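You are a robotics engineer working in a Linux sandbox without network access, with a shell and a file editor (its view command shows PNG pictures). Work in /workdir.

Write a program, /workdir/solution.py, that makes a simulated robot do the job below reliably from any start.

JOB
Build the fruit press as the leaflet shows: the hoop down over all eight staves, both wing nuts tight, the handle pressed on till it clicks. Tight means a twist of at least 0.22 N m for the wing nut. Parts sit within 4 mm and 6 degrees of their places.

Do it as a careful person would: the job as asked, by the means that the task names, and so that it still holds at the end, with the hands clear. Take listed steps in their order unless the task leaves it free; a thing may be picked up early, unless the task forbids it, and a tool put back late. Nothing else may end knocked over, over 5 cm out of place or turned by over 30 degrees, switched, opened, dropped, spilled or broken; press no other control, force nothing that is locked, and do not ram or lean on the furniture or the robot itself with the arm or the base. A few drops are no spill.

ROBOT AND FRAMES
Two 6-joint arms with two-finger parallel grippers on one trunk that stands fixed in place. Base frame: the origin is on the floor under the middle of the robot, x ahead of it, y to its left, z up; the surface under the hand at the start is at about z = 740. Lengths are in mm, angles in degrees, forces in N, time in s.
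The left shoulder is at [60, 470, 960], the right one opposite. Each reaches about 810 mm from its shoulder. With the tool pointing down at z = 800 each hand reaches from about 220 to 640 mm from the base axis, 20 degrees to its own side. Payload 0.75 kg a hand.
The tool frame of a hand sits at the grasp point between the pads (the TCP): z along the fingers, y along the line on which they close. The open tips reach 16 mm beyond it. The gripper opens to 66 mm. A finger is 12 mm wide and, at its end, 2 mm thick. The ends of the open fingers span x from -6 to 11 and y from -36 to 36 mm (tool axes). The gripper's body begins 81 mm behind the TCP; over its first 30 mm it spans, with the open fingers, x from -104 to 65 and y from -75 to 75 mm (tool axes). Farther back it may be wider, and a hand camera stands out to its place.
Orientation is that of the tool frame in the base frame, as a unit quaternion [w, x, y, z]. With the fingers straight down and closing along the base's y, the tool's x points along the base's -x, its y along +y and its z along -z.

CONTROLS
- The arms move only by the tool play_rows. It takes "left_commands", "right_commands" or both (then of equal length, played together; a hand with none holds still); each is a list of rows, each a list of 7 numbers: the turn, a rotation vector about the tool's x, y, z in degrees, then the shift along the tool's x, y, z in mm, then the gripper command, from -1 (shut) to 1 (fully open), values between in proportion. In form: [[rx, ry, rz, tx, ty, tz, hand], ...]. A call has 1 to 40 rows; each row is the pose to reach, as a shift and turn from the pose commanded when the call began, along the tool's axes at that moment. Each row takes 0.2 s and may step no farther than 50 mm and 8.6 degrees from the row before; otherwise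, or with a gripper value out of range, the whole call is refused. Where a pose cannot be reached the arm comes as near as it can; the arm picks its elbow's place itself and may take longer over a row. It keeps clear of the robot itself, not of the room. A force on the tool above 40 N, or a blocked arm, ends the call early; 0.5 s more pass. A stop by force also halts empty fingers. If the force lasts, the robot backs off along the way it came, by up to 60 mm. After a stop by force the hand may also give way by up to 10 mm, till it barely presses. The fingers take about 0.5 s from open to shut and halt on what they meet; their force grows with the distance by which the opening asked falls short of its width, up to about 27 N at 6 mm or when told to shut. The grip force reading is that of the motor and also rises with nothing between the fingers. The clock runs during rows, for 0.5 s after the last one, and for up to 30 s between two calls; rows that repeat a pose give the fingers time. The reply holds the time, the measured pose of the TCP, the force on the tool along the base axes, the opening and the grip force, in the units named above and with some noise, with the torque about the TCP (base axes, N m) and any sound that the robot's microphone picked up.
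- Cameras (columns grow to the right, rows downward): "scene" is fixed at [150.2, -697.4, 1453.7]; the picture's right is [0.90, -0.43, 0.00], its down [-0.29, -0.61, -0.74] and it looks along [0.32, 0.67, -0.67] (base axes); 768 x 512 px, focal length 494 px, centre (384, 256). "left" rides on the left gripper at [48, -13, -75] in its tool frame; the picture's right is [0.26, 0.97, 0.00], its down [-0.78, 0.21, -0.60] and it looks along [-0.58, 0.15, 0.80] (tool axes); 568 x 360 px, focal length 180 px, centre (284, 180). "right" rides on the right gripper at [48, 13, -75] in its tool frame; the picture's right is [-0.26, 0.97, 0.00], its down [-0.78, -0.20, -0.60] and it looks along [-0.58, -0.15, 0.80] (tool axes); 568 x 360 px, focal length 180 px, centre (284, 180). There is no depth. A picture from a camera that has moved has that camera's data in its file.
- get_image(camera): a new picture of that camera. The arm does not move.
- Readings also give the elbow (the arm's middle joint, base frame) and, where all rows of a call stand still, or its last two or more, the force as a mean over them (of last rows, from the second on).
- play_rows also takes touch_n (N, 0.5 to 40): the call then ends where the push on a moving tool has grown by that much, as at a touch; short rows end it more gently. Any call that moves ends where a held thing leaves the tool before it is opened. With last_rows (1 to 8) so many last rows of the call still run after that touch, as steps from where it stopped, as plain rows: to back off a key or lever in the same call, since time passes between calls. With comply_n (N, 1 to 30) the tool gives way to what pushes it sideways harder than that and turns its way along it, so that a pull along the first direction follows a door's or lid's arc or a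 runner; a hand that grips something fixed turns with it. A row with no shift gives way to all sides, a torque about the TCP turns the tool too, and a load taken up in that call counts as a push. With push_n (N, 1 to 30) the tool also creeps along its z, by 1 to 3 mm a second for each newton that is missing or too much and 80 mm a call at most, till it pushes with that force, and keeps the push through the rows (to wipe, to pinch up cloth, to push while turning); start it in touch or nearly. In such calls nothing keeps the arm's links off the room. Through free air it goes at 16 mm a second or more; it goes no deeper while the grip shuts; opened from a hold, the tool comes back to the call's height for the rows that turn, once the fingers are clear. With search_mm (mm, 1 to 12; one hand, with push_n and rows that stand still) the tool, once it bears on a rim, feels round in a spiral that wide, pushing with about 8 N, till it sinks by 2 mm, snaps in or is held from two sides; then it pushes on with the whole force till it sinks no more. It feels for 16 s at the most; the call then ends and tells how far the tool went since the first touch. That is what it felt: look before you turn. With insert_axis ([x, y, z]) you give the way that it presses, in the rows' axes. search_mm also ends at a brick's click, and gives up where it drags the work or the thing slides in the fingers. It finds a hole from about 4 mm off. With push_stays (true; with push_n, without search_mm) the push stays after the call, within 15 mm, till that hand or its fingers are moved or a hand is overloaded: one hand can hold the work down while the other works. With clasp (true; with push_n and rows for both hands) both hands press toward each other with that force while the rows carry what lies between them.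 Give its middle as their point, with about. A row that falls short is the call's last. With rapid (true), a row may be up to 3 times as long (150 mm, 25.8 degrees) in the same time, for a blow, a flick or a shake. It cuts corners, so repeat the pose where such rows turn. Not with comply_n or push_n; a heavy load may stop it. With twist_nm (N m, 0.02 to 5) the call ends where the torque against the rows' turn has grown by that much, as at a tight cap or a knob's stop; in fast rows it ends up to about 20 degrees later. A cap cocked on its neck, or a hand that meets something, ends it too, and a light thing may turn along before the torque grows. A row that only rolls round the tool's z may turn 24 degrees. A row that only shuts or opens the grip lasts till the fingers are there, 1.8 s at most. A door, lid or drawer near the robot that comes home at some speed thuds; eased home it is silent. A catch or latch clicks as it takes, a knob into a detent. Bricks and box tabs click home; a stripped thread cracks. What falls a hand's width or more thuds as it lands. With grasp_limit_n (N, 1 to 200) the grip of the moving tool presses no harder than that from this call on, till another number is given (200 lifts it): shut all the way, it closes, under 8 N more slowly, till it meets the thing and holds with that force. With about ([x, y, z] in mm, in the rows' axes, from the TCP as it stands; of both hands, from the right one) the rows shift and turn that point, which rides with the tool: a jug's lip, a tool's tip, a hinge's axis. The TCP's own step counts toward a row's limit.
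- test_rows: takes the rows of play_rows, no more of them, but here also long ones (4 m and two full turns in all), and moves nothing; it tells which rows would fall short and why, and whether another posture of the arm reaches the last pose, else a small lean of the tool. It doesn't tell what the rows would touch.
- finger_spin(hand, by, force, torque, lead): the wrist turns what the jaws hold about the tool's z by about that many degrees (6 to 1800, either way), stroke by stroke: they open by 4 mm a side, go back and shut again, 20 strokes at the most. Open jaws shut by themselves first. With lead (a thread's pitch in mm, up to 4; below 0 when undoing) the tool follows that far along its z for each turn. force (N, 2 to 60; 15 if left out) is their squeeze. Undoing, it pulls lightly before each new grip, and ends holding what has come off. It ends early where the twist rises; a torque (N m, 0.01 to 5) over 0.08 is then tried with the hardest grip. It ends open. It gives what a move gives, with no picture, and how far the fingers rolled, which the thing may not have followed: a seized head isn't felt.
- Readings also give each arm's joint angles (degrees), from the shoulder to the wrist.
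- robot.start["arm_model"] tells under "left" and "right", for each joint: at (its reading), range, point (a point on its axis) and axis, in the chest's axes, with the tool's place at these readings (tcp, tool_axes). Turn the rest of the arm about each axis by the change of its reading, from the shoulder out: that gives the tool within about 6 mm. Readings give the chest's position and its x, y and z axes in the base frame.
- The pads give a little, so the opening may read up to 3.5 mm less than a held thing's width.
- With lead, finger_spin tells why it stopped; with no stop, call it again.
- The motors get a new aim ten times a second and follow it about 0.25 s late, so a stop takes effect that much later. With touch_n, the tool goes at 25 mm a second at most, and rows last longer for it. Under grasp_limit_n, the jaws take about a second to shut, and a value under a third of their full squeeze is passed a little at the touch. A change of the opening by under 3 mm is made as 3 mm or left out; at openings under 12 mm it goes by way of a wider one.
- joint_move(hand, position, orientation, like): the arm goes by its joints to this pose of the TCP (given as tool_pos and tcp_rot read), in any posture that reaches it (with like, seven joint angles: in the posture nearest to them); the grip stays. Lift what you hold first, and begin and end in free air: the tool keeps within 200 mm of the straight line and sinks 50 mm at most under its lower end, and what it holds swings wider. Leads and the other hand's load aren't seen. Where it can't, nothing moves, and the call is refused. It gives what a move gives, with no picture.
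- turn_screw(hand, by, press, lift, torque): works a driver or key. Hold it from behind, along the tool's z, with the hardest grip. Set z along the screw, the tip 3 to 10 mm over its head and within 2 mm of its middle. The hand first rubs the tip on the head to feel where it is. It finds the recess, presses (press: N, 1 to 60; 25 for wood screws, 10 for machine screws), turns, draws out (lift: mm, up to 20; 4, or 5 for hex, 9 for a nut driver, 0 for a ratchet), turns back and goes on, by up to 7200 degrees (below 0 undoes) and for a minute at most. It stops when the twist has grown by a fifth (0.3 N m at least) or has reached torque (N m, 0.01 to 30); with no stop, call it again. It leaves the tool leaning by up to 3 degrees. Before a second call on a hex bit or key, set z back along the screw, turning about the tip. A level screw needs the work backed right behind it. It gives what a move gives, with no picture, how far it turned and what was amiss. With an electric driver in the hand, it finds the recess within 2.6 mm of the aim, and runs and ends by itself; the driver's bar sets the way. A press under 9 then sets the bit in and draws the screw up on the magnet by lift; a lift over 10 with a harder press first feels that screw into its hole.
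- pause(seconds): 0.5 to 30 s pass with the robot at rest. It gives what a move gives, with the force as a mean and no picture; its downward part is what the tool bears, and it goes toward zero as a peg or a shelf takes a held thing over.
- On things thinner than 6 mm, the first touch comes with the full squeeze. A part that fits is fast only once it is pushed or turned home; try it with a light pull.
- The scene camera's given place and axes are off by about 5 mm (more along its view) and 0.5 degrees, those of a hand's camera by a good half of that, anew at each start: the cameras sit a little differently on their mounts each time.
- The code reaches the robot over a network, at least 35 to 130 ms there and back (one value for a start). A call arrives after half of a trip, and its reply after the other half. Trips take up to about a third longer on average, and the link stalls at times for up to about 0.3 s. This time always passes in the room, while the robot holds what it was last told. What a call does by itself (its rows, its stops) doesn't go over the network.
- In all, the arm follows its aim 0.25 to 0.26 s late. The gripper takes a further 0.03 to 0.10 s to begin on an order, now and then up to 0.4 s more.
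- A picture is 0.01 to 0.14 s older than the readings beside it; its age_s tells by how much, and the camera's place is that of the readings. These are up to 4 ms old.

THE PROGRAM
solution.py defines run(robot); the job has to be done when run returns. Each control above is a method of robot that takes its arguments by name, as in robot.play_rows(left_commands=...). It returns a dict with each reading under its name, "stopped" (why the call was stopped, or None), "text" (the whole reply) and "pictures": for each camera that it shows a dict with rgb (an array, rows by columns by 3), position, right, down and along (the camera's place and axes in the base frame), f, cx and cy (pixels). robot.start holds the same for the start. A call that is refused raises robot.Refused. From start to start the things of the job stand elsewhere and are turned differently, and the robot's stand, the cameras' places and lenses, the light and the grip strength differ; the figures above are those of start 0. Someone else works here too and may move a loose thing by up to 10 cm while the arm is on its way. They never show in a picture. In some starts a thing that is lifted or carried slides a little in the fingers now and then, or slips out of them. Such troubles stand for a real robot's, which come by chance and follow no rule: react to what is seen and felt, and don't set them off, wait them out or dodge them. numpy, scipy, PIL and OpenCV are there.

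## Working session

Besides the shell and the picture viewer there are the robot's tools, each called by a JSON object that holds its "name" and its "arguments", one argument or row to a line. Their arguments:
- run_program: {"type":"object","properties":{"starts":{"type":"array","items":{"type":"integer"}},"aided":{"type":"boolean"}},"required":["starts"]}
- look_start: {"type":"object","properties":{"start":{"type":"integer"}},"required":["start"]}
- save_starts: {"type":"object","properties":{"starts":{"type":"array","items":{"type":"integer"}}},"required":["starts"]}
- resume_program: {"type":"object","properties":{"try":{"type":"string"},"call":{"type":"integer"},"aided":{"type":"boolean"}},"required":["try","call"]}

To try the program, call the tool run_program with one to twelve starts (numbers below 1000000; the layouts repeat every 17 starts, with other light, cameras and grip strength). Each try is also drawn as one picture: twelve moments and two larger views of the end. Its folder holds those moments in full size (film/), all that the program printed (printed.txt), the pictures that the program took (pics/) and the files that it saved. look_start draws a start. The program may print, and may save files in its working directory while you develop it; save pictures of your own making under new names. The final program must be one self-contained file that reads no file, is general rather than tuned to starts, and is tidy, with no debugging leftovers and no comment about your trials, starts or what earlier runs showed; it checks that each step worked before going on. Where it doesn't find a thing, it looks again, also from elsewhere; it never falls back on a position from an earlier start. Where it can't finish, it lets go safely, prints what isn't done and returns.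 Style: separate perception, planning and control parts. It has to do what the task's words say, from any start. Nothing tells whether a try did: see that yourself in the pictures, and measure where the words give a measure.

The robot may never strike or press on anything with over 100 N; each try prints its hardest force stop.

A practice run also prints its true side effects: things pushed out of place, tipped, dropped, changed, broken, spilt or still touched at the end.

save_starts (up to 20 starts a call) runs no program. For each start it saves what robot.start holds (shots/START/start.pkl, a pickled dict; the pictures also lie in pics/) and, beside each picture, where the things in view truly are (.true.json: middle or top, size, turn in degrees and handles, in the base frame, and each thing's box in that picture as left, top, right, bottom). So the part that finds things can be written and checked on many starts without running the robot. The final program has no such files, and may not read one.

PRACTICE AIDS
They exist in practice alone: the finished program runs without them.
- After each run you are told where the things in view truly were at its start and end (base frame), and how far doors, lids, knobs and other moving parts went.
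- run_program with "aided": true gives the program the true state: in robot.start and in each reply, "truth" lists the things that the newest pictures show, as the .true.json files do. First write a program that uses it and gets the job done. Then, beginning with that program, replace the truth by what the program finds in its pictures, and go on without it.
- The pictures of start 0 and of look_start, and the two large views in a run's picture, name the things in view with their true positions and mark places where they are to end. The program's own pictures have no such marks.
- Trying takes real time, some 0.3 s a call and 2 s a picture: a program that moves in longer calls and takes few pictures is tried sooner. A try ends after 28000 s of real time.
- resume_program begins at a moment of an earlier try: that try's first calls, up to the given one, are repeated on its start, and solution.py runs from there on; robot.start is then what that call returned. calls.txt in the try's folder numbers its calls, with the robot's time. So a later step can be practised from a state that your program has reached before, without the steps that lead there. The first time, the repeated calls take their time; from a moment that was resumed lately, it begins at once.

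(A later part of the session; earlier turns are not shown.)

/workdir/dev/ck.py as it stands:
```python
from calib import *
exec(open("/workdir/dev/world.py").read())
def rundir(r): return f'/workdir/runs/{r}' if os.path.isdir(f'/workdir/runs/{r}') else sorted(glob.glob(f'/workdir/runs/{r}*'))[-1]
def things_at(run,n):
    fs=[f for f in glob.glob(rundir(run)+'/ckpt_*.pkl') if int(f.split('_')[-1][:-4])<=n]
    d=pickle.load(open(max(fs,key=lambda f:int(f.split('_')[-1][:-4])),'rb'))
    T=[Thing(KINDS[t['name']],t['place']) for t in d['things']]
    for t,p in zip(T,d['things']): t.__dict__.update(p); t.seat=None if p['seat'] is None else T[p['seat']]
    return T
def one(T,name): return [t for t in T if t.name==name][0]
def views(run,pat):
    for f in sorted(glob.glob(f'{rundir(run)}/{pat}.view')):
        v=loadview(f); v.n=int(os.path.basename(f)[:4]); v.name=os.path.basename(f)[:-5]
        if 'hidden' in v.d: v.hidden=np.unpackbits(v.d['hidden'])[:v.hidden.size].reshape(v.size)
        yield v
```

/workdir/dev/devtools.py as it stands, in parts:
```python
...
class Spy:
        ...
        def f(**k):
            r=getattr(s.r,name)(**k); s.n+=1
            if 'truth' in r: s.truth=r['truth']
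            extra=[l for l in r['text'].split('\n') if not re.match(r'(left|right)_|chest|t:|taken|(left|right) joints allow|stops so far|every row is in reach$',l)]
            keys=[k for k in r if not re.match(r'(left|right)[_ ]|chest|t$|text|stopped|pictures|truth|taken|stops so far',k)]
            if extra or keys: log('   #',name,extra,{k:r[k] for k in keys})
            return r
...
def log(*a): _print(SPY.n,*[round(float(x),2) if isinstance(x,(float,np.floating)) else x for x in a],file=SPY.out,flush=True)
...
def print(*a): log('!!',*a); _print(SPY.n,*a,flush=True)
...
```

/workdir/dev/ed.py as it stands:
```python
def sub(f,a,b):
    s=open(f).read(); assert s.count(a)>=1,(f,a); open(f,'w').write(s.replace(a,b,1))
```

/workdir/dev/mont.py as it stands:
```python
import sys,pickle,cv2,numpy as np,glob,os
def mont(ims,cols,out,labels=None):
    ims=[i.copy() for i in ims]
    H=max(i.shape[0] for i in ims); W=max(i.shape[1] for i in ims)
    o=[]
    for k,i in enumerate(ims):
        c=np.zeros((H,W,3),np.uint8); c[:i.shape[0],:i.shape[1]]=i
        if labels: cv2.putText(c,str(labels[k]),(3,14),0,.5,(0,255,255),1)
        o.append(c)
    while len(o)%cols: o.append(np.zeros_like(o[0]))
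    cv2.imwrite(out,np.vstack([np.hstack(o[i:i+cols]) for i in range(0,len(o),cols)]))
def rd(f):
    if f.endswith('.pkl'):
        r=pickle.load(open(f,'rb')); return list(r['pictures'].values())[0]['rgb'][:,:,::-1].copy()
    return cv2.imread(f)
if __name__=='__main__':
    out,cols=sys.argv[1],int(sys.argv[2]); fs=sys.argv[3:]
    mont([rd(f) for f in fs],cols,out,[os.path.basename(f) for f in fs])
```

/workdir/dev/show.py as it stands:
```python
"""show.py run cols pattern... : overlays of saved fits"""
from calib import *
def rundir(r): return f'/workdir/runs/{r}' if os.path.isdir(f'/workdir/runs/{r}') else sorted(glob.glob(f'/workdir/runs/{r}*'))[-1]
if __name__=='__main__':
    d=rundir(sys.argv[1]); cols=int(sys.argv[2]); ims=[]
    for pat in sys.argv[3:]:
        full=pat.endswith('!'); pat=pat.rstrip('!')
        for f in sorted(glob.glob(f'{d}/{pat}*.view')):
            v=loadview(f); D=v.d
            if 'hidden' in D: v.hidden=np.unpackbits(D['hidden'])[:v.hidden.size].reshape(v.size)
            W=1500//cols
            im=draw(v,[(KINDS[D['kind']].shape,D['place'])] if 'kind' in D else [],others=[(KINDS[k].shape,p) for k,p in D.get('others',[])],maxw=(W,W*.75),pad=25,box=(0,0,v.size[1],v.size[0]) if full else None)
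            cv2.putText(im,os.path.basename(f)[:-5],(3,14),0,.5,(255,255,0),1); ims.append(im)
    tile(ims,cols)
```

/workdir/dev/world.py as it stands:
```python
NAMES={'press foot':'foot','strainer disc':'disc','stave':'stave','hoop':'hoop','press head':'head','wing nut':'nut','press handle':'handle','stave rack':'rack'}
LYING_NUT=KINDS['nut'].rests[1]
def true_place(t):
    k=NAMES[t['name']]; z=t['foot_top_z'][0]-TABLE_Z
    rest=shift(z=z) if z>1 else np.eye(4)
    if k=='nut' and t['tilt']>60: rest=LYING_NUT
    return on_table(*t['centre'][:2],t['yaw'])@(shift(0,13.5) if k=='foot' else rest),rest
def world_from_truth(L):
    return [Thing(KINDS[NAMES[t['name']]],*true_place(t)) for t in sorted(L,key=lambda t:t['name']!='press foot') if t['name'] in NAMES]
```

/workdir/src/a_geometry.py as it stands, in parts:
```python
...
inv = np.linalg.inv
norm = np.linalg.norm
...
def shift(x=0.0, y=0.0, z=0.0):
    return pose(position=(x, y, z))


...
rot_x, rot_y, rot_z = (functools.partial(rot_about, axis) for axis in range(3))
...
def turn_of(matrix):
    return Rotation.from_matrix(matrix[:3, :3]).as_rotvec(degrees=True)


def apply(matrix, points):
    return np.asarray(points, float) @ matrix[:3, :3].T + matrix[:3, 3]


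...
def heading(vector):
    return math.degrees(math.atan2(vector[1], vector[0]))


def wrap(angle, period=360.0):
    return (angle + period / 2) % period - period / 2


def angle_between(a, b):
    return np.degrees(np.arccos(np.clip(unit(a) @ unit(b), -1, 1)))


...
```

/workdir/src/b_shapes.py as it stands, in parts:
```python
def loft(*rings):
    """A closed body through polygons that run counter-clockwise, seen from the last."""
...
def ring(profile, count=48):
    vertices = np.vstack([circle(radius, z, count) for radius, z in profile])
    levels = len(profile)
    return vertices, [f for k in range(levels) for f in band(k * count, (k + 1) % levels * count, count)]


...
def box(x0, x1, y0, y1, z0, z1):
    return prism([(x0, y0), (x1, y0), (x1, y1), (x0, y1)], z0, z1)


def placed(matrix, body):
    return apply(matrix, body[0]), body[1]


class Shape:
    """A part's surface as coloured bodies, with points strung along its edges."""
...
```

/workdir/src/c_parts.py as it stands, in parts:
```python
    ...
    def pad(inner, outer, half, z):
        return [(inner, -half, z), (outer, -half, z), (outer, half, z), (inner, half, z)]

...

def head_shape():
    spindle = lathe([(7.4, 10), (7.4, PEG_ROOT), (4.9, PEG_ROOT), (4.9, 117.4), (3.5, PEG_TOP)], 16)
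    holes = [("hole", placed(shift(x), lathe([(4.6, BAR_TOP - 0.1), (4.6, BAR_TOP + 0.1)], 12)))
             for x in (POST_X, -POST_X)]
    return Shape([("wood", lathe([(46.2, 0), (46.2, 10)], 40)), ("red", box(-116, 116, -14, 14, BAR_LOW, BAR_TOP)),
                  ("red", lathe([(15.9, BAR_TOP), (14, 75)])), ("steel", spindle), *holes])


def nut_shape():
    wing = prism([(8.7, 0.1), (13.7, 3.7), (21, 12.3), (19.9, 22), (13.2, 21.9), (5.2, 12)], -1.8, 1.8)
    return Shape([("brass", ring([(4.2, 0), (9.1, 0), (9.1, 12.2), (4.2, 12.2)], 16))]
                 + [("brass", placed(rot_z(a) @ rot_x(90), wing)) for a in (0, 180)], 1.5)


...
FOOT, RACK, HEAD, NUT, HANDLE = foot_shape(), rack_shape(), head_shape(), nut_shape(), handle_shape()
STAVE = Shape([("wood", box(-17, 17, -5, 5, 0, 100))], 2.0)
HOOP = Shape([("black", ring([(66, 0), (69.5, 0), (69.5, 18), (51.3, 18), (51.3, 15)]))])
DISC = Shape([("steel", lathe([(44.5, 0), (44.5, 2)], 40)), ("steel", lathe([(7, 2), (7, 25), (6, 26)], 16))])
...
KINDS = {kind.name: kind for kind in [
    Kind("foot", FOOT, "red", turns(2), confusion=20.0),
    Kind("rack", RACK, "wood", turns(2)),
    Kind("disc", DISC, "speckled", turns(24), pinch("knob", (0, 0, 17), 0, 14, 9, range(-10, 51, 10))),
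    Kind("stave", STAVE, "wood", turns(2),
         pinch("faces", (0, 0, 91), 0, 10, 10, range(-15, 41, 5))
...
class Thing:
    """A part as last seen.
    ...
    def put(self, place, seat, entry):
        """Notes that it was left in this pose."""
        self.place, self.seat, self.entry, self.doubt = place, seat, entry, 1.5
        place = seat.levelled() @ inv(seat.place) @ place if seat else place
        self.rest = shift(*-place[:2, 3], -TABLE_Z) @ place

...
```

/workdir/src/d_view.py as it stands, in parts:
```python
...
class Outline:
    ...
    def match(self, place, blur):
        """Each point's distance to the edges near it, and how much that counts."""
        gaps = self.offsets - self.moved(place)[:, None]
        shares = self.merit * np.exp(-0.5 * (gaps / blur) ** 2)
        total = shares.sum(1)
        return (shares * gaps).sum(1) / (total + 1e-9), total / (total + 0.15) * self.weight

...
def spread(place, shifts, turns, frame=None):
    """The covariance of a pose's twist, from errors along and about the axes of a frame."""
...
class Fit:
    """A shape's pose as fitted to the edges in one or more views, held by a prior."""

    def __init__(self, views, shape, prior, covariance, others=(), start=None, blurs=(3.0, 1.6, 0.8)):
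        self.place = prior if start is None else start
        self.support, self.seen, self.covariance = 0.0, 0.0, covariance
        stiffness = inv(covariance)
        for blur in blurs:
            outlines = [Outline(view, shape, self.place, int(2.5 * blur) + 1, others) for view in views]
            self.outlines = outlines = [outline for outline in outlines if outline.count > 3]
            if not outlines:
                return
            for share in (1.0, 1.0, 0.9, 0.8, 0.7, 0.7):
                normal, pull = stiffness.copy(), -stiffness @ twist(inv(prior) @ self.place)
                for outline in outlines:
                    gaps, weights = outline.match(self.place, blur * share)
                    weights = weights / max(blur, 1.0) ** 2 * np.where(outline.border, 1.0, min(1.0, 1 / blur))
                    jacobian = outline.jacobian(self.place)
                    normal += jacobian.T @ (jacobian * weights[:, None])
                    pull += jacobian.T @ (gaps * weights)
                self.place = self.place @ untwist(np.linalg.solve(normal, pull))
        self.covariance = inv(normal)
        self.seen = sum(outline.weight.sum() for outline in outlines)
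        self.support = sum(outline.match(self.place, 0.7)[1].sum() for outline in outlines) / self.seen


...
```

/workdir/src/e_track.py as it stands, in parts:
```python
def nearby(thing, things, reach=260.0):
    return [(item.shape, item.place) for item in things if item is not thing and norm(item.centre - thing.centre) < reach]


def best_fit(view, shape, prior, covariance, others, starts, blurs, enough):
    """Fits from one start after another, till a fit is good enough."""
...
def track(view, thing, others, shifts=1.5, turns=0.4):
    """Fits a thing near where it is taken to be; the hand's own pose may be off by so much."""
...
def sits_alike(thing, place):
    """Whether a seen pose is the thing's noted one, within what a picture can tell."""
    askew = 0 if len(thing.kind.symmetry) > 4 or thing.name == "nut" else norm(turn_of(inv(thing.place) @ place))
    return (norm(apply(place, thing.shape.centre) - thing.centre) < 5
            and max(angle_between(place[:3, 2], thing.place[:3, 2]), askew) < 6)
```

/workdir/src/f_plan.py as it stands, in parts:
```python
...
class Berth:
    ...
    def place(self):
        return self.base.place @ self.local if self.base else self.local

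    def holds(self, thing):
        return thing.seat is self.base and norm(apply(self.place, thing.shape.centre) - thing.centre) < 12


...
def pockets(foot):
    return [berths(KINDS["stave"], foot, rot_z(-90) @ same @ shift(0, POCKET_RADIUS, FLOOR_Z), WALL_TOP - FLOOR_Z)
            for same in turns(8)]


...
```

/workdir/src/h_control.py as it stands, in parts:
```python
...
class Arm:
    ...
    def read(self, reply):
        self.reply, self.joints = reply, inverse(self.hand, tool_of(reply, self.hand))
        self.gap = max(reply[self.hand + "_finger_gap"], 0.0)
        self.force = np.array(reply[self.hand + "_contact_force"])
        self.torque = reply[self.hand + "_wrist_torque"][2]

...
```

```bash
cd /workdir/dev && sed -n '595,636p;732,772p;866,965p' ../runs/036_start0/log.txt | cut -c1-150; python3 show.py 036_start0 3 '040[0-9]_held1*!' '0411_stave!' '047[0-9]_held1*!'  '0478_stave!' '0480_stave!'
```

```text
392 == LEAVE foot cost 5.52 open 34 [401.8 -34.9 789.8]
393    # play_rows [] {'stops so far': 1}
394 held stave 0.5 137 slack 1 [ 2.3 -0.1  3.3 -0.3  0.7  0.8]
394 held stave 0.51 138 slack 3.0 [ 2.1 -0.2  3.8 -0.3  0.5  1.1]
394 track foot 0.66 372 moved [ 2.2 -1.8  0.5] [-0.2 -0.   0. ]
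395    # play_rows [] {'stops so far': 1}
395   step to [404.  -37.  815.4] miss [-0.6  1.8 -1.7] F [-9.3  8.8 -1.1] gap 9.0
396    # play_rows [] {'stops so far': 1}
396   step to [404.  -37.  815.4] miss [-1.6 -0.6 -0.2] F [-7.3  5.7 -0.1] gap 9.0
397    # play_rows [] {'stops so far': 1}
397   step to [404.  -37.  815.4] miss [ 0.  -1.2 -1.2] F [ 2.7 -2.4  1.3] gap 9.0
398 held stave 0.46 135 slack 1 [-1.7  0.2 -1.5 -0.2 -2.7  0.6]
398 held stave 0.45 122 slack 3.0 [-12.1   5.6  15.3 -11.7  20.7 -16. ]
398 track foot 0.73 285 moved [-0.3 -0.1 -0.5] [ 0.1 -0.  -0.1]
399    # play_rows [] {'stops so far': 1}
399   step to [403.7 -36.9 809.8] miss [3.  2.2 4. ] F [ 6.9 -6.6 -2.1] gap 9.0
400    # play_rows [] {'stops so far': 1}
400   step to [403.7 -36.9 809.8] miss [1.8 0.8 0.3] F [-0.1 -0.2  1.8] gap 9.0
401    # play_rows [] {'stops so far': 1}
401   step to [403.7 -36.9 809.8] miss [-0.2  0.4 -1.3] F [-8.   7.7 -0.8] gap 9.0
402    # play_rows [] {'stops so far': 1}
402   step to [403.7 -36.9 806.5] miss [ 0.4 -0.1  1.8] F [-4.6  3.9  0.8] gap 9.0
403    # play_rows [] {'stops so far': 1}
403   step to [403.7 -36.9 803.2] miss [-2.3 -0.3 -1.7] F [-7.8  6.7 -0.3] gap 9.0
404    # play_rows [] {'stops so far': 1}
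404   step to [403.7 -36.9 799.8] miss [-3.  -0.  -1.4] F [-8.   7.2 -0.7] gap 9.0
405 held stave 0.33 137 slack 1 [-1.8 -0.5 -2.2  0.4 -1.5  2. ]
405 held stave 0.53 130 slack 3.0 [ -9.1   4.   12.2 -12.1  13.1 -13.9]
405 track foot 0.72 358 moved [-0.   0.3  0.2] [-0.2  0.1  0.1]
406    # play_rows [] {'stops so far': 1}
406   step to [403.6 -36.7 787.1] miss [-16.7  16.7  43.9] F [-22.3  19.1   6.8] gap 9.0
407    # play_rows [] {'stops so far': 1}
408    # play_rows [] {'stops so far': 1}
408   grip 34 33.8
409    # play_rows [] {'stops so far': 1}
409   step to [403.6  -2.3 935.4] miss [-12.1   7.6  -5.4] F [-16.4  14.7   4.7] gap 33.8
410    # play_rows [] {'stops so far': 1}
410   step to [424.1  13.4 955.9] miss [-18.5  16.9 -25.3] F [-8.   7.2  5. ] gap 33.8
411 track foot 0.54 518 moved [ 2.9 -3.2  1.2] [-0.8  0.4  0.6]
411 track stave 0.68 64 moved [-2.7  0.2  0.1] [ 0.5  0.1 -0.1]
411 == LEFT stave [407.  -39.5 841.4] -127 [([368.0, -56.0, 840.0], -173.0, 0)] foot [([374.0, 0.0, 845.0], 97.0, 0)]
411 checkpoint
460 == LEAVE foot cost 0.05 open 34 [394.3  42.8 789.6]
461    # play_rows [] {'stops so far': 1}
462 held stave 0.56 93 slack 1 [-2.9  0.4  1.2  1.3  2.9 -1.5]
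462 track foot 0.65 796 moved [ 0.  -0.1  0.2] [ 0.1 -0.1  0.2]
463    # play_rows [] {'stops so far': 1}
463   step to [394.2  42.9 814.9] miss [-1.1 -0.4  1.2] F [-5.   7.2 -1.2] gap 9.0
464 held stave 0.56 92 slack 1 [-2.8  0.3  1.   1.4  3.6 -1.6]
464 track foot 0.64 786 moved [-0.3 -0.3 -0.2] [ 0.1  0.1 -0.2]
465    # play_rows [] {'stops so far': 1}
465   step to [394.   42.6 809.8] miss [ 0.9 -1.5  0.4] F [ 1.9 -2.3  1.4] gap 9.0
466    # play_rows [] {'stops so far': 1}
466   step to [394.   42.6 809.8] miss [ 0.2 -0.1 -1.1] F [ 4.  -6.7 -1.1] gap 9.0
467    # play_rows [] {'stops so far': 1}
467   step to [394.   42.6 806.4] miss [ 0.4 -0.4  2.4] F [ 5.2 -6.9 -0.9] gap 9.0
468    # play_rows [] {'stops so far': 1}
468   step to [394.   42.6 803.1] miss [-0.   0.1  0.5] F [ 0.9 -2.   1. ] gap 9.0
469    # play_rows [] {'stops so far': 1}
469   step to [394.   42.6 799.8] miss [ 1.1 -0.8  3.6] F [ 0.4 -1.2  7.4] gap 9.0
470    # play_rows [] {'stops so far': 1}
470   step to [394.   42.6 799.8] miss [ 1.1 -0.8  3.6] F [-4.5  6.3  4.6] gap 9.0
471    # play_rows [] {'stops so far': 1}
471   step to [394.   42.6 799.8] miss [ 1.2 -0.8  3.6] F [-5.2  7.1  6.6] gap 9.0
472 held stave 0.54 96 slack 1 [-2.4  0.4  0.6  1.8  3.9 -1.9]
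472 held stave 0.56 66 slack 3.0 [-0.4 -1.5 -0.3 -0.2 -1.   1.3]
472 track foot 0.64 726 moved [-0.4  0.2 -0.1] [-0.  0. -0.]
473    # play_rows [] {'stops so far': 1}
473   step to [393.6  42.8 786.6] miss [ 5.5 -6.3 17.3] F [ 0.6 -0.5 19.7] gap 9.0
474    # play_rows [] {'stops so far': 1}
475    # play_rows [] {'stops so far': 1}
475   grip 34 33.8
476    # play_rows [] {'stops so far': 1}
476   step to [391.8  40.8 905.8] miss [-0.2  2.7 -1.2] F [ 0.3  0.1 -3.4] gap 33.8
477    # play_rows [] {'stops so far': 1}
477   step to [386.6  43.9 938.2] miss [-0.5  0.9 -1.9] F [-0.4  1.5 -3.8] gap 33.8
478 track foot 0.53 736 moved [0.3 0.1 0.8] [ 0.1 -0.1 -0. ]
478 track stave 0.42 58 moved [-5.8 -0.  -1.7] [0.5 0.6 1.7]
479    # play_rows [] {'stops so far': 1}
480 track foot 0.65 737 moved [ 0.5 -0.7  0.2] [-0.2 -0.1  0.1]
480 track stave 0.4 4 moved [ 0.2  0.8 -1.4] [0.3 0.2 0.2]
480 == LEFT stave [394.5  42.2 840.7] -37 [([378.0, 59.0, 841.0], -36.0, 36)] foot [([374.0, 0.0, 845.0], 97.0, 0)]
480 checkpoint
528 == LEAVE foot cost 0.04 open 42 [358.9  -1.1 875.2]
529    # play_rows [] {'stops so far': 1}
530    # play_rows [] {'stops so far': 1}
531 held hoop 0.67 292 slack 1 [-1.3  0.6 -1.1  0.2 -0.6 -1.2]
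531 track foot 0.6 704 moved [ 1.  -2.6  0.8] [-0.1  0.1  0.2]
532    # play_rows [] {'stops so far': 1}
532   step to [359.9  -3.7 900. ] miss [ 1.1 -0.9 -0.4] F [0.7 1.6 0.6] gap 16.8
533 held hoop 0.67 292 slack 1 [-1.6  0.6 -1.1  0.2 -0.6 -0.9]
533 track foot 0.6 717 moved [-0.3 -0.3  0.8] [-0.1  0.   0. ]
534    # play_rows [] {'stops so far': 1}
534   step to [359.6  -4.  895.8] miss [2.7 0.8 2.9] F [ 1.   1.6 -0.8] gap 16.8
535    # play_rows [] {'stops so far': 1}
535   step to [359.6  -4.  895.8] miss [-0.4 -1.5 -3. ] F [-0.8 -0.9 -0.4] gap 16.8
536    # play_rows [] {'stops so far': 1}
536   step to [359.6  -4.  895.8] miss [-1.4 -2.3 -3.9] F [-2.8 -4.9 -1.1] gap 16.8
537    # play_rows [] {'stops so far': 1}
537   step to [359.6  -4.  895.8] miss [-1.  -0.1 -1.7] F [ 0.6  1.5 -3.4] gap 16.8
538    # play_rows [] {'stops so far': 1}
538   step to [359.6  -4.  892.4] miss [-0.2  1.2  2. ] F [ 5.3  6.2 -1.8] gap 16.8
539    # play_rows [] {'stops so far': 1}
539   step to [359.6  -4.  889.1] miss [-1.2  2.1  1.4] F [0.  1.3 0.8] gap 16.8
540    # play_rows [] {'stops so far': 1}
540   step to [359.6  -4.  885.8] miss [-1.4  1.3  3.6] F [-2.6 -4.   2.8] gap 16.8
541    # play_rows [] {'stops so far': 1}
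541   step to [359.6  -4.  885.8] miss [1.2 2.4 3.9] F [1.5 1.7 4.2] gap 16.8
542    # play_rows [] {'stops so far': 1}
542   step to [359.6  -4.  885.8] miss [0.9 2.  3.6] F [0.3 1.2 6.3] gap 16.8
543 held hoop 0.65 291 slack 1 [-1.1  0.6 -1.1  0.3 -0.6 -1.3]
543 track foot 0.59 760 moved [ 0.1 -0.3  0. ] [-0.1  0.   0. ]
544    # play_rows [] {'stops so far': 1}
545    # play_rows [] {'stops so far': 1}
545   step to [359.7  -4.3 900.8] miss [-0.4 -3.2 -6.7] F [ 0.4  0.8 -4.8] gap 16.8
546    # play_rows [] {'stops so far': 1}
546   step to [359.7  -4.3 900.8] miss [ 1.5 -1.5 -2.2] F [ 1.8  0.9 -4.8] gap 16.8
547    # play_rows [] {'stops so far': 1}
547   step to [359.7  -4.3 900.8] miss [2.  0.4 1.8] F [ 5.   7.5 -1.9] gap 16.8
548    # play_rows [] {'stops so far': 1}
548   step to [359.7  -4.3 900.8] miss [ 0.1 -1.2  1.1] F [ 1.4  2.4 -3.4] gap 16.8
549 held hoop 0.66 290 slack 1 [-1.4  0.6 -1.1  0.3 -0.6 -1. ]
549 track foot 0.6 699 moved [0.1 0.3 0. ] [ 0.   0.1 -0.1]
550    # play_rows [] {'stops so far': 1}
550   step to [359.9  -4.1 895.8] miss [0.6 1.1 0.2] F [-1.9 -3.6 -1.2] gap 16.8
551    # play_rows [] {'stops so far': 1}
551   step to [359.9  -4.1 895.8] miss [ 0.5  0.6 -1.3] F [ 5.   6.9 -1.7] gap 16.8
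552    # play_rows [] {'stops so far': 1}
552   step to [359.9  -4.1 892.5] miss [-1.9 -1.1 -1.3] F [ 0.3 -1.9 -1.8] gap 16.8
553    # play_rows [] {'stops so far': 1}
553   step to [359.9  -4.1 889.1] miss [-0.4 -0.1  2.5] F [-0.5 -0.5 -0.8] gap 16.8
554    # play_rows [] {'stops so far': 1}
554   step to [359.9  -4.1 885.8] miss [0.8 1.  3.8] F [-0.4 -0.5  3. ] gap 16.8
555    # play_rows [] {'stops so far': 1}
555   step to [359.9  -4.1 885.8] miss [1.2 1.7 3.8] F [0.7 1.2 5.8] gap 16.8
556    # play_rows [] {'stops so far': 1}
556   step to [359.9  -4.1 885.8] miss [0.5 1.3 3.9] F [ 1.2 -1.4  6.2] gap 16.8
557 held hoop 0.64 288 slack 1 [-0.9  0.6 -1.1  0.3 -0.6 -1.4]
557 track foot 0.6 751 moved [ 0.1  0.2 -0.1] [ 0.  -0.1  0.1]
558    # play_rows [] {'stops so far': 1}
559    # play_rows [] {'stops so far': 1}
559   step to [359.6  -5.  900.7] miss [-1.2 -3.2 -7. ] F [ 0.6 -1.2 -5.5] gap 16.8
560    # play_rows [] {'stops so far': 1}
560   step to [359.6  -5.  900.7] miss [ 0.2 -1.3 -0.9] F [-1.4 -0.9 -5.6] gap 16.8
561 held hoop 0.65 288 slack 1 [-1.2  0.6 -1.1  0.3 -0.6 -1.1]
561 track foot 0.6 689 moved [-0.   0.1  0.6] [ 0.   0.  -0.1]
562    # play_rows [] {'stops so far': 1}
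562   step to [359.6  -4.9 896.3] miss [2.1 2.8 3.6] F [-0.7 -1.8 -0.4] gap 16.8
563    # play_rows [] {'stops so far': 1}
563   step to [359.6  -4.9 896.3] miss [-0.1  0.2 -0.8] F [1.6 1.7 0. ] gap 16.8
564    # play_rows [] {'stops so far': 1}
564   step to [359.6  -4.9 893. ] miss [ 0.6 -0.6  1.5] F [0.3 0.7 0.7] gap 16.8
565    # play_rows [] {'stops so far': 1}
565   step to [359.6  -4.9 889.6] miss [0.9 0.3 1.2] F [0.  0.4 0.4] gap 16.8
566    # play_rows [] {'stops so far': 1}
566   step to [359.6  -4.9 886.3] miss [0.7 2.4 3.4] F [2.8 4.4 8. ] gap 16.8
567    # play_rows [] {'stops so far': 1}
567   step to [359.6  -4.9 886.3] miss [0.6 2.8 3.6] F [2.  5.2 8.3] gap 16.8
568    # play_rows [] {'stops so far': 1}
568   step to [359.6  -4.9 886.3] miss [-0.2  1.1  3. ] F [1.2 1.9 8.1] gap 16.8
569 held hoop 0.65 288 slack 1 [-1.   0.6 -1.1  0.3 -0.6 -1.3]
569 track foot 0.59 744 moved [-0.1 -0.4 -0.4] [-0.   0.   0.1]
570    # play_rows [] {'stops so far': 1}
570   step to [359.8  -4.2 873.9] miss [ 0.1  6.2 16.5] F [-1.9  0.1 13.5] gap 16.8
571    # play_rows [] {'stops so far': 1}
572    # play_rows [] {'stops so far': 1}
572   grip 42 41.9
573    # play_rows [] {'stops so far': 1}
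573   step to [343.9 -58.2 914.8] miss [-0.5 -1.4 -2.6] F [-0.1  0.5 -2.6] gap 41.9
574    # play_rows [] {'stops so far': 1}
574   step to [343.5 -58.7 947.8] miss [ 0.8 -0.1 -1.7] F [-0.3 -0.6 -2.9] gap 41.9
575 track foot 0.56 723 moved [ 0.1 -0.  -0. ] [-0.   0.  -0.1]
575 track hoop 0.72 338 moved [-2.   3.4  6.4] [6.3 0.8 0.2]
576    # play_rows [] {'stops so far': 1}
577 track foot 0.54 691 moved [ 1.3  1.8 -0.7] [ 0.3 -0.2 -0.3]
577 track hoop 0.7 233 moved [-1.1  3.7  5.2] [ 5.7  0.1 -1.4]
578    # play_rows [] {'stops so far': 1}
579 track foot 0.59 734 moved [-1.8 -0.9 -0.2] [-0.1  0.2  0.6]
579 track hoop 0.62 229 moved [-1.9  3.5  6.1] [5.3 0.8 0.7]
580    # play_rows [] {'stops so far': 1}
581 track foot 0.55 693 moved [2.7 0.2 0. ] [-0.2 -0.6 -0.5]
581 track hoop 0.7 238 moved [0.5 2.9 4. ] [ 5.5 -0.  -2.5]
581 == LEFT hoop [361.8  -3.1 885. ] -105 [([359.0, 1.0, 891.0], 45.0, 6)] foot [([374.0, 0.0, 845.0], 97.0, 0)]
```

View /workdir/v/a.png

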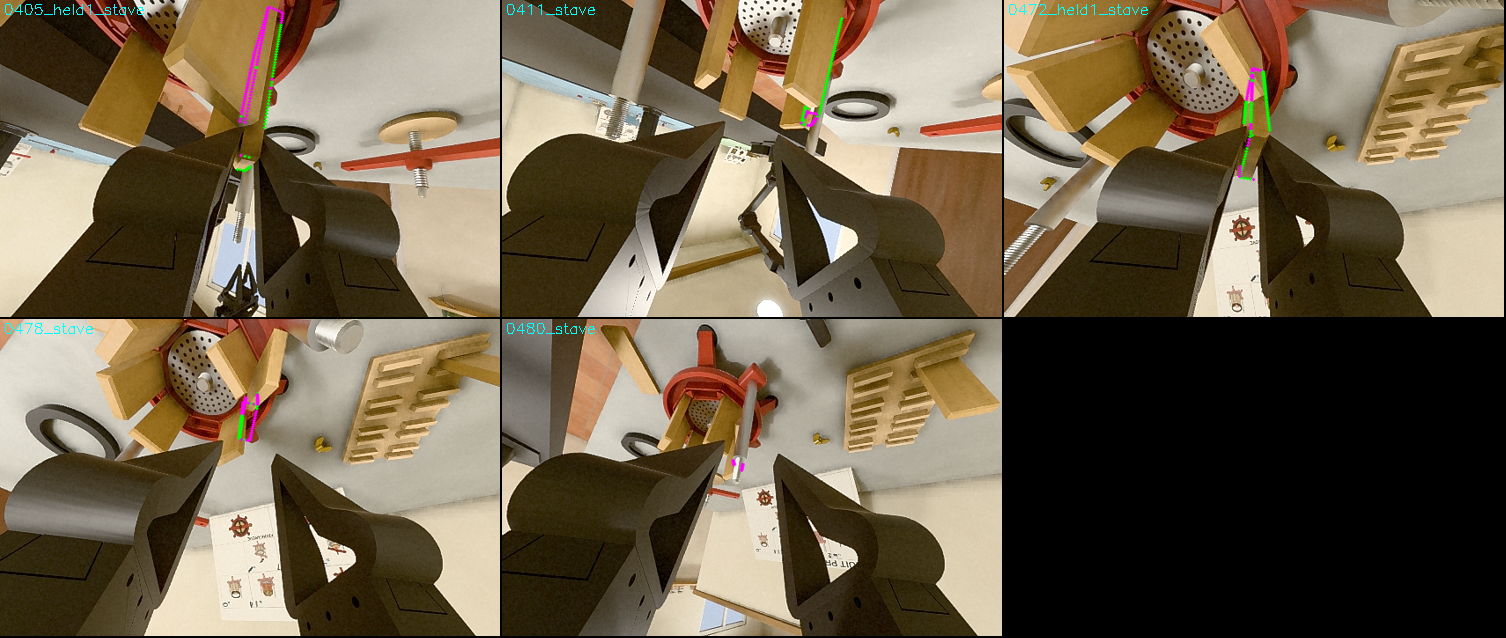

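```bash
cd /workdir/dev && sed -n '1163,1200p;1300,1416p' ../runs/036_start0/log.txt | grep -v "stops so far': [0-9]*}$" | cut -c1-200; echo; grep -n "spun\|!!\|==" ../runs/036_start2/log.txt | sed -n '/fit_nuts/,$p' | cut -c1-150 | head -50
```

```text
681 == LEFT nut [346.1  98.8 956.7] -62 [([348.0, 98.0, 957.0], -63.0, 0)] foot [([374.0, 0.0, 845.0], 97.0, 0)]
682 checkpoint
683   grip 66 64.6
684   roll -75.0 -75.47 T 0.1 F [ 3.9 -5.1  0.4] z [347.3  99.  976.7]
685 spun 0.57 [346.3  98.4 947.2] -62.9 [([348.0, 98.0, 957.0], -63.0, 0)]
686   roll 10.04 9.3 T 0.08 F [ 2.3 -3.3 -0.8] z [346.8  98.5 976.4]
687   step to [344.9 101.1 953.7] miss [ 0.4 -0.5  1.8] F [ 1.4 -1.2  2.3] gap 64.6
688   grip 23 23.2
689   roll 150.0 149.41 T 0.1 F [-1.4  3.5 -1. ] z [344.5  99.6 951.6]
690   grip 66 66.0
692   roll -75.0 -74.33 T -0.03 F [-1.4  3.4 -0.3] z [343.9 100.8 951.2]
693 spun 0.56 [345.7  98.4 947.3] 20.88 [([348.0, 98.0, 957.0], -160.0, 0)]
694   step to [342.9  97.4 953.8] miss [-1.4  1.7 -1.6] F [-4.3  5.3 -1.6] gap 66.0
695   step to [342.9  97.4 953.8] miss [-1.   0.8 -0.6] F [-3.   5.9 -1.7] gap 66.0
696   grip 23 22.5
698   roll 150.0 149.36 T 0.1 F [-2.1  4.7 -0.8] z [343.   96.  952.8]
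699   grip 66 65.5
701   roll -75.0 -74.39 T -0.09 F [ 1.2 -0.3 -0.4] z [344.9  95.1 952.6]
702 spun 0.58 [345.6  98.2 946.8] 15.5 [([348.0, 98.0, 957.0], 15.0, 0)]
763   step to [342.9  97.1 948.9] miss [-0.8  0.4  0.1] F [-4.1  6.2 -1.3] gap 65.5
764   grip 23 23.0
766   roll 150.0 149.51 T 0.15 F [-0.7  1.4  1.7] z [343.9  96.7 948.4]
767   grip 66 65.5
769   roll -75.0 -74.25 T -0.08 F [ 0.2 -0.7  1. ] z [346.1  96.6 948.3]
770 spun 0.55 [345.5  98.1 941.9] 18.05 [([348.0, 98.0, 952.0], 17.0, 0)]
771   step to [342.7  97.  948.4] miss [ 0.4 -1.3  0.7] F [ 4.9 -6.9  1.3] gap 65.5
772   grip 23 23.0
774   roll 150.0 149.33 T 0.12 F [ 0.4 -1.5 -0.9] z [344.2  99.  949.3]
775   grip 66 66.0
777   roll -75.0 -74.4 T -0.06 F [ 1.5 -1.9 -0.4] z [345.3  99.2 950. ]
778 spun 0.57 [345.6  98.6 941. ] 26.11 [([348.0, 98.0, 951.0], -154.0, 0)]
779   step to [342.8  97.5 947.5] miss [-0.   0.4  1.9] F [-1.9  1.9  0.9] gap 66.0
780   grip 23 23.5
782   roll 150.0 149.19 T 0.12 F [-0.3  0.2  1.4] z [343.8  97.1 947.4]
783   grip 66 66.0
785   roll -75.0 -74.4 T -0.11 F [-0.7  0.8  0. ] z [346.   97.9 947.4]
786 spun 0.52 [345.4  98.6 940.3] 20.07 [([348.0, 98.0, 950.0], 19.0, 0)]
787   step to [342.6  97.5 946.8] miss [ 0.3 -0.4 -0.1] F [ 0.3 -1.5  2.1] gap 66.0
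788   grip 23 23.5
790   roll 62.59 61.91 T 0.07 F [ 1.6 -1.3  0.4] z [344.5  97.4 943.5]
791   roll 65.09 64.13 T 0.09 F [ 1.3 -2.7  1.3] z [344.3  97.8 943.5]
792   roll 67.59 66.63 T 0.35 F [-1.8  1.8  0.7] z [344.1  98.3 943.5]
793   roll 70.09 68.4 T 0.36 F [0.5 0.1 0.8] z [344.2  98.3 943.6]
794   roll 72.59 70.9 T 0.47 F [-0.1  0.5  1.2] z [344.1  98.4 943.6]
795 !! Trying again: stopped in row 4 (left hand): the held thing left the tool; the commanded pose is now the measured one.
797   step to [346.3 100.8 987.8] miss [-0.4  0.8  7.8] F [-0.3  0.1 -2.8] gap 21.6
799 checkpoint
800   grip 66 65.5
801   roll -75.0 -75.38 T 0.07 F [-0.2  0.   1.3] z [345.2  99.4 969.8]
802 spun 0.53 [346.6  98.  939.7] -75.43 [([348.0, 98.0, 950.0], -76.0, 0)]
803   roll -157.49 -156.48 T -0.05 F [ 1.5 -2.3  1.7] z [344.3  98.6 969.1]
804   step to [347.2  95.1 946.2] miss [-0.4 -1.3  3.3] F [ 1.2 -1.5  2.4] gap 65.5
805   step to [347.2  95.1 946.2] miss [-1.1 -0.6 -1. ] F [ 0.4 -1.8  1.8] gap 65.5
806   grip 23 22.8
808   roll -105.97 -106.96 T 0.09 F [ 1.7 -1.1  0.6] z [347.2  99.9 943.2]
809   roll -103.47 -104.72 T 0.13 F [ 1.8 -2.1  2.4] z [347.1 100.4 943.2]
810   roll -100.97 -103.1 T 0.63 F [ 0.1 -1.3 -0.3] z [347.  100.1 943.2]
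811 !! Trying again: stopped in row 4 (left hand): the held thing left the tool; the commanded pose is now the measured one.
813   step to [345.5  97.5 986.2] miss [ 0.3 -0.   8.2] F [ 0.4 -0.4 -3.1] gap 22.8
815 checkpoint
816   grip 66 66.0
817   roll -75.0 -75.27 T 0.08 F [ 1.3 -1.9  2.2] z [347.   97.7 970.2]
818 spun 0.52 [346.1  98.1 939.8] -82.2 [([348.0, 98.0, 950.0], -83.0, 0)]
819   roll -150.82 -150.04 T -0.08 F [ 1.4 -2.2  1.7] z [346.4  97.9 969.4]
820   step to [346.4  95.1 946.3] miss [ 0.2 -0.3  2.5] F [ 0.2 -1.3  1.4] gap 66.0
821   step to [346.4  95.1 946.3] miss [-0.   0.1  0.6] F [ 0.2 -1.8  2. ] gap 66.0
822   grip 23 22.5
824   roll -99.31 -100.21 T 0.15 F [-0.2  0.3  1.1] z [347.1  99.9 943.8]
825   roll -96.81 -98.95 T 0.79 F [ 1.3 -3.3  4.2] z [347.3  99.6 943.8]
826   roll -110.81 -110.51 T -0.05 F [ 0.  -0.6  0. ] z [347.3  99.3 943.8]
827   grip 66 66.0
828 spun 0.53 [345.3  97.8 940.3] -86.84 [([348.0, 98.0, 950.0], -87.0, 0)]
830   step to [345.5  97.1 986.6] miss [-0.3 -0.   8.9] F [-0.7 -0.2 -2. ] gap 66.0
831 checkpoint

1010:586 ===== STEP fit_nuts
1013:586 == GRASP nut left tips 0 0.0 cost 0.09 open 65 [413.8 426.1 751. ]
1040:602 == LEAVE foot cost 0.0 open 65 [336.   64.8 945.4]
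1069:617 == LEFT nut [336.   64.8 956.4] -18 [([332.0, 64.0, 957.0], -19.0, 0)] foot [([339.0, -37.0, 845.0], -78.0, 0)]
1076:621 spun 0.53 [334.8  67.1 946.1] -18.83 [([332.0, 64.0, 957.0], -19.0, 0)]
1091:630 spun 0.42 [335.7  67.9 945.5] 22.98 [([332.0, 64.0, 957.0], -156.0, 0)]
1106:639 spun 0.3 [338.9  70.4 945.1] 14.42 [([332.0, 64.0, 956.0], 18.0, 0)]
1107:639 !! Trying again: the nut is not on its post.
1125:653 !! Stopped, because the nut cannot be brought to its place. Not done: the wing nuts, the handle.
```

```bash
cd /workdir/dev && python3 show.py 036_start2 5 '06*_spun' && cp ../v/a.png ../v/b.png && python3 show.py 036_start0 5 '068*_spun' '069*_spun' '078*_spun' '08[78]*_spun' && python3 -c "
from mont import mont
import cv2,numpy as np
a=cv2.imread('/workdir/v/b.png'); b=cv2.imread('/workdir/v/a.png'); W=max(a.shape[1],b.shape[1])
cv2.imwrite('/workdir/v/a.png',np.vstack([np.pad(i,((0,0),(0,W-i.shape[1]),(0,0))) for i in (a,b)]))"
```

```text
(no output)
```

View /workdir/v/a.png

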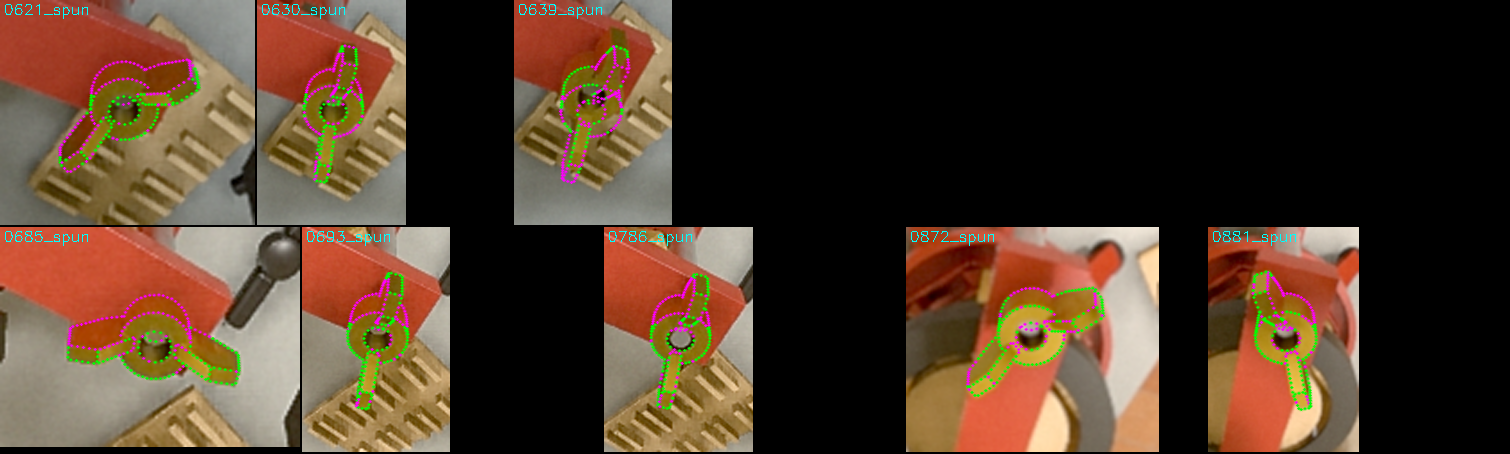

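```bash
cd /workdir/dev && cat > t_spun.py <<'EOF'
from ck import *
BARE=copy.copy(NUT); BARE.colours=['metal']
def spun(view,place,doubt):
    cov=spread(place,(doubt,doubt,max(doubt*.7,1)),(1,1,200),shift(*apply(place,NUT.centre)))
    starts=[place@rot_z(a) for a in range(0,180,15)]
    return best_fit(view,BARE,place,cov,(),starts,(4.5,2.8,1.6,.9)[doubt<1.5:],.75)
for run in ('036_start0','036_start1','036_start2','036_start3'):
    last=None
    for v in views(run,'*_spun'):
        if last is None or norm(last[:3,3]-v.d['prior'][:3,3])>50: last=v.d['prior']; doubt=2.5; print('--')
        t0=time.time(); f=spun(v,last,doubt); doubt=.7
        T=min([t for t in v.d['truth'] if t['name']=='wing nut'],key=lambda t:norm(t['centre']-last[:3,3]))
        print(run[4:],v.n,round(f.support,2),f.place[:3,3]+(0,0,11)-T['centre'],round(wrap(heading(f.place[:2,0])-T['yaw'],180),1),'old',v.d['place'][:3,3]+(0,0,11)-T['centre'],round(time.time()-t0,1))
        last=f.place
EOF
python3 t_spun.py | awk '{printf "%s\n",$0}' | cut -c1-110 | awk 'NR%3==0 || /--/ || /start2/'
```

```text
--
start0 693 0.71 [-2.23  0.44  1.26] 1.0 old [-2.28  0.44  1.34] 0.1
start0 719 0.66 [-2.23  0.02  1.81] 0.9 old [-2.02  0.09  1.5 ] 0.1
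start0 744 0.67 [-2.8   0.3   2.39] 0.7 old [-2.26  0.58  1.7 ] 0.1
start0 770 0.71 [-2.92 -0.13  1.49] 1.3 old [-2.51  0.09  0.95] 0.1
start0 802 0.7 [-1.88 -0.65  1.76] -0.1 old [-1.44 -0.    0.75] 0.1
--
start0 890 0.68 [ 0.51 -3.66  4.1 ] 1.0 old [ 0.58 -3.99  4.46] 0.1
start0 914 0.66 [ 0.66 -3.61  3.35] -0.2 old [ 0.65 -3.88  3.58] 0.1
start0 938 0.69 [ 0.66 -3.84  4.15] 0.3 old [ 0.6  -3.99  4.23] 0.1
start0 962 0.66 [ 0.89 -3.94  4.67] 0.4 old [ 0.72 -3.87  4.41] 0.1
--
start1 690 0.68 [0.3  4.22 2.18] -0.1 old [0.33 4.16 2.17] 0.1
start1 715 0.69 [0.13 4.28 1.45] 0.5 old [0.42 4.34 1.02] 0.1
start1 739 0.68 [-0.02  3.71  1.59] -0.0 old [0.16 3.76 1.35] 0.1
start1 763 0.71 [-0.12  3.85  2.14] -0.2 old [0.27 3.94 1.59] 0.1
--
start1 841 0.46 [1.53 1.94 1.25] -55.2 old [1.42 1.61 1.3 ] 0.1
start1 868 0.75 [2.14 1.26 1.71] -0.4 old [2.11 1.37 1.55] 0.1
start1 895 0.76 [2.   1.54 1.68] 0.0 old [1.97 1.73 1.34] 0.0
start1 921 0.7 [1.98 1.13 2.1 ] -0.7 old [2.1  1.16 1.93] 0.1
--
start2 621 0.73 [2.73 3.1  0.2 ] 0.2 old [2.78 3.1  0.08] 0.1
start2 630 0.67 [ 2.46  3.06 -0.12] -0.4 old [ 3.75  3.95 -0.55] 0.1
start2 639 0.66 [2.41 3.16 0.41] -0.0 old [6.91 6.36 0.11] 0.1
--
start3 654 0.69 [4.85 2.66 0.53] -0.7 old [4.86 2.67 0.47] 0.1
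start3 678 0.69 [4.88 2.45 1.1 ] 0.1 old [5.1  2.46 0.8 ] 0.1
start3 702 0.68 [4.54 2.52 1.17] 0.4 old [4.74 2.58 0.84] 0.1
start3 726 0.71 [4.52 2.26 1.58] -0.2 old [4.79 2.33 1.17] 0.1
start3 764 0.64 [4.52 1.88 2.14] 0.2 old [4.95 2.39 1.36] 0.1
```

```bash
cd /workdir && grep -h "heard" runs/*/log.txt | cut -c1-220 | sed 's/^[0-9]* //' | sort | uniq -c | sort -rn | head; grep -h "stopped in\|Trying" runs/036*/log.txt | sed 's/^[0-9]* //; s/row [0-9]*/row/' | cut -c1-200 | sort | uniq -c | sort -rn | head -20; grep -h "   # " runs/036*/log.txt | grep -v "# play_rows \[\] {'stops" | sed 's/^[0-9]* //; s/[0-9.]\+/N/g' | cut -c1-260 | sort | uniq -c | sort -rn | head
```

```text
      2    # play_rows ['heard: snap'] {'heard': 'snap'}
      1 heard: snap
      8 !! Trying again: the stave is not where it was.
      8    # play_rows ['stopped in row (left hand): the torque grew by the amount asked; the commanded pose is now the measured one'] {'stops so far': 1}
      6 !! Trying again: stopped in row (left hand): the held thing left the tool; the commanded pose is now the measured one.
      6    # play_rows ['stopped in row (left hand): the held thing left the tool; the commanded pose is now the measured one'] {'stops so far': 1}
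      4 !! Trying again: the handle has not clicked.
      3    # play_rows ['stopped in row (right hand): the torque grew by the amount asked; the commanded pose is now the measured one'] {'stops so far': 1}
      3    # play_rows ['stopped in row (right hand): the arm was blocked; the commanded pose is now the measured one'] {'stops so far': 1}
      2 !! Trying again: the stave does not sit as it should.
      2 !! Trying again: stopped in row (right hand): the held thing left the tool; the commanded pose is now the measured one.
      2    # play_rows ['stopped in row (right hand): the held thing left the tool; the commanded pose is now the measured one'] {'stops so far': 1}
      2    # play_rows ['stopped in row (left hand): the arm was blocked; the commanded pose is now the measured one'] {'stops so far': 1}
      1 !! Trying again: the nut is not on its post.
      1 !! Trying again: the hand does not get to its place.
      1 !! Trying again: the foot does not sit as it should.
      1    # play_rows ['stopped in row (right hand): the held thing left the tool; the commanded pose is now the measured one'] {}
      1    # play_rows ['stopped in row (left hand): the force on the tool passed its limit at 44 N (the readings are from after the stop); the commanded pose is now the measured one'] {'stops so far': '5, th
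      1    # play_rows ['stopped in row (left hand): the force on the tool passed its limit at 40 N (the readings are from after the stop); the commanded pose is now the measured one'] {'stops so far': '4, th
      1    # play_rows ['stopped in row (left hand): the force on the tool passed its limit at 40 N (the readings are from after the stop); the commanded pose is now the measured one'] {'stops so far': '3, th
      1    # play_rows ['stopped in row (left hand): the force on the tool passed its limit at 40 N (the readings are from after the stop); the commanded pose is now the measured one'] {'stops so far': '2, th
     17    # joint_move [] {'stops so far': N}
      8    # play_rows ['stopped in row N (left hand): the torque grew by the amount asked; the commanded pose is now the measured one'] {'stops so far': N}
      6    # play_rows ['stopped in row N (left hand): the held thing left the tool; the commanded pose is now the measured one'] {'stops so far': N}
      4    # play_rows ['stopped in row N (left hand): the force on the tool passed its limit at N N (the readings are from after the stop); the commanded pose is now the measured one'] {'stops so far': 'N, the hardest at N N'}
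      4    # joint_move [] {'stops so far': 'N, the hardest at N N'}
      3    # play_rows ['stopped in row N (right hand): the torque grew by the amount asked; the commanded pose is now the measured one'] {'stops so far': N}
      3    # play_rows ['stopped in row N (right hand): the arm was blocked; the commanded pose is now the measured one'] {'stops so far': N}
      2    # play_rows ['stopped in row N (right hand): the held thing left the tool; the commanded pose is now the measured one'] {'stops so far': N}
      2    # play_rows ['stopped in row N (left hand): the arm was blocked; the commanded pose is now the measured one'] {'stops so far': N}
      1    # play_rows ['stopped in row N (right hand): the held thing left the tool; the commanded pose is now the measured one'] {}
```

```bash
cd /workdir/dev && python3 - <<'EOF'
from ed import sub
sub('/workdir/src/b_shapes.py','''def head_shape():''','''def stave_shape():
    def section(inset, z):
        return [(x * (17.1 - inset), y * (5.1 - inset), z) for x, y in ((-1, -1), (1, -1), (1, 1), (-1, 1))]

    return Shape([("wood", loft(section(1.2, 0), section(0, 4), section(0, 96), section(1.2, 100)))], 2.0)


def head_shape():''')
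sub('/workdir/src/b_shapes.py','''STAVE = Shape([("wood", box(-17, 17, -5, 5, 0, 100))], 2.0)
''','''STAVE, BARE_NUT = stave_shape(), nut_shape("any")
''')
sub('/workdir/src/b_shapes.py','''def nut_shape():''','''def nut_shape(colour="brass"):''')
sub('/workdir/src/b_shapes.py','''Shape([("brass", ring([(4.2''','''Shape([(colour, ring([(4.2''')
sub('/workdir/src/b_shapes.py','''[("brass", placed(rot_z(a)''','''[(colour, placed(rot_z(a)''')
sub('/workdir/src/d_view.py','''        self.support = sum(outline.match(self.place, 0.7)[1].sum() for outline in outlines) / self.seen
''','''        matched = np.concatenate([outline.match(self.place, 0.7)[1] for outline in outlines])
        across = np.vstack([outline.across for outline in outlines])
        found, wanted = (across.T @ (across * weights[:, None])
                         for weights in (matched, np.concatenate([outline.weight for outline in outlines])))
        self.support = matched.sum() / self.seen
        self.weakest = np.linalg.eigvals(inv(wanted + 2 * np.eye(2)) @ found).real.min()
''')
sub('/workdir/src/d_view.py','''        self.support, self.seen, self.covariance = 0.0, 0.0, covariance
''','''        self.support, self.weakest, self.seen, self.covariance = 0.0, 0.0, 0.0, covariance
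''')
sub('/workdir/src/d_view.py','''    """A shape's pose as fitted to the edges in one or more views, held by a prior."""
''','''    """A shape's pose as fitted to the edges in one or more views, held by a prior.

    seen is how much of its outline should show, support the share of that which does,
    and weakest that share for the direction of edges in which it is least.
    """
''')
EOF
grep -n "stave_shape\|BARE" ../src/*.py
cat > t_chk.py <<'EOF'
"""stave check statistics: true placements versus phantom staves"""
from ck import *
import re
rows=[]
for run in sys.argv[1:]:
    L=open(rundir(run)+'/log.txt').read()
    for m in re.finditer(r'\n(\d+) == LEFT stave',L):
        n=int(m[1])
        for v in views(run,f'{n:04d}_stave'):
            T=things_at(run,n); foot=one(T,'foot'); st=[t for t in T if t.name=='stave']
            me=min(st,key=lambda t:norm(t.place-v.d['prior']))
            if me.seat is not foot: continue
            f=track(v,me,nearby(me,T),2.5,2.0)
            d=apply(f.place,STAVE.centre)-me.centre
            print(run[4:],n,'real %.2f %.2f %d'%(f.support,f.weakest,f.seen),d.round(1),round(angle_between(f.place[:3,2],me.place[:3,2]),1),round(norm(turn_of(inv(me.place)@f.place)),1),end=' | ')
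            for g in pockets(foot):
                if not any(g[0].holds(s) for s in st):
                    p=Thing(KINDS['stave'],g[0].place); p.put(g[0].place,foot,16)
                    f=track(v,p,nearby(p,T),2.5,2.0)
                    if f.support>.4 and sits_alike(p,f.place): print('%.2f %.2f %d'%(f.support,f.weakest,f.seen),end='; ')
            print(flush=True)
EOF
(python3 t_chk.py 036_start0 036_start1 036_start2 > /tmp/a.txt &  python3 t_chk.py 036_start3 036_start10 036_start13 > /tmp/b.txt; wait; cat /tmp/a.txt /tmp/b.txt)
```

```text
Traceback (most recent call last):
  File "<stdin>", line 2, in <module>
  File "/workdir/dev/ed.py", line 2, in sub
    s=open(f).read(); assert s.count(a)>=1,(f,a); open(f,'w').write(s.replace(a,b,1))
                             ^^^^^^^^^^^^^
AssertionError: ('/workdir/src/b_shapes.py', 'def head_shape():')
Traceback (most recent call last):
  File "/workdir/dev/t_chk.py", line 15, in <module>
    print(run[4:],n,'real %.2f %.2f %d'%(f.support,f.weakest,f.seen),d.round(1),round(angle_between(f.place[:3,2],me.place[:3,2]),1),round(norm(turn_of(inv(me.place)@f.place)),1),end=' | ')
                                                   ^^^^^^^^^
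AttributeError: 'Fit' object has no attribute 'weakest'
Traceback (most recent call last):
  File "/workdir/dev/t_chk.py", line 15, in <module>
    print(run[4:],n,'real %.2f %.2f %d'%(f.support,f.weakest,f.seen),d.round(1),round(angle_between(f.place[:3,2],me.place[:3,2]),1),round(norm(turn_of(inv(me.place)@f.place)),1),end=' | ')
                                                   ^^^^^^^^^
AttributeError: 'Fit' object has no attribute 'weakest'
```

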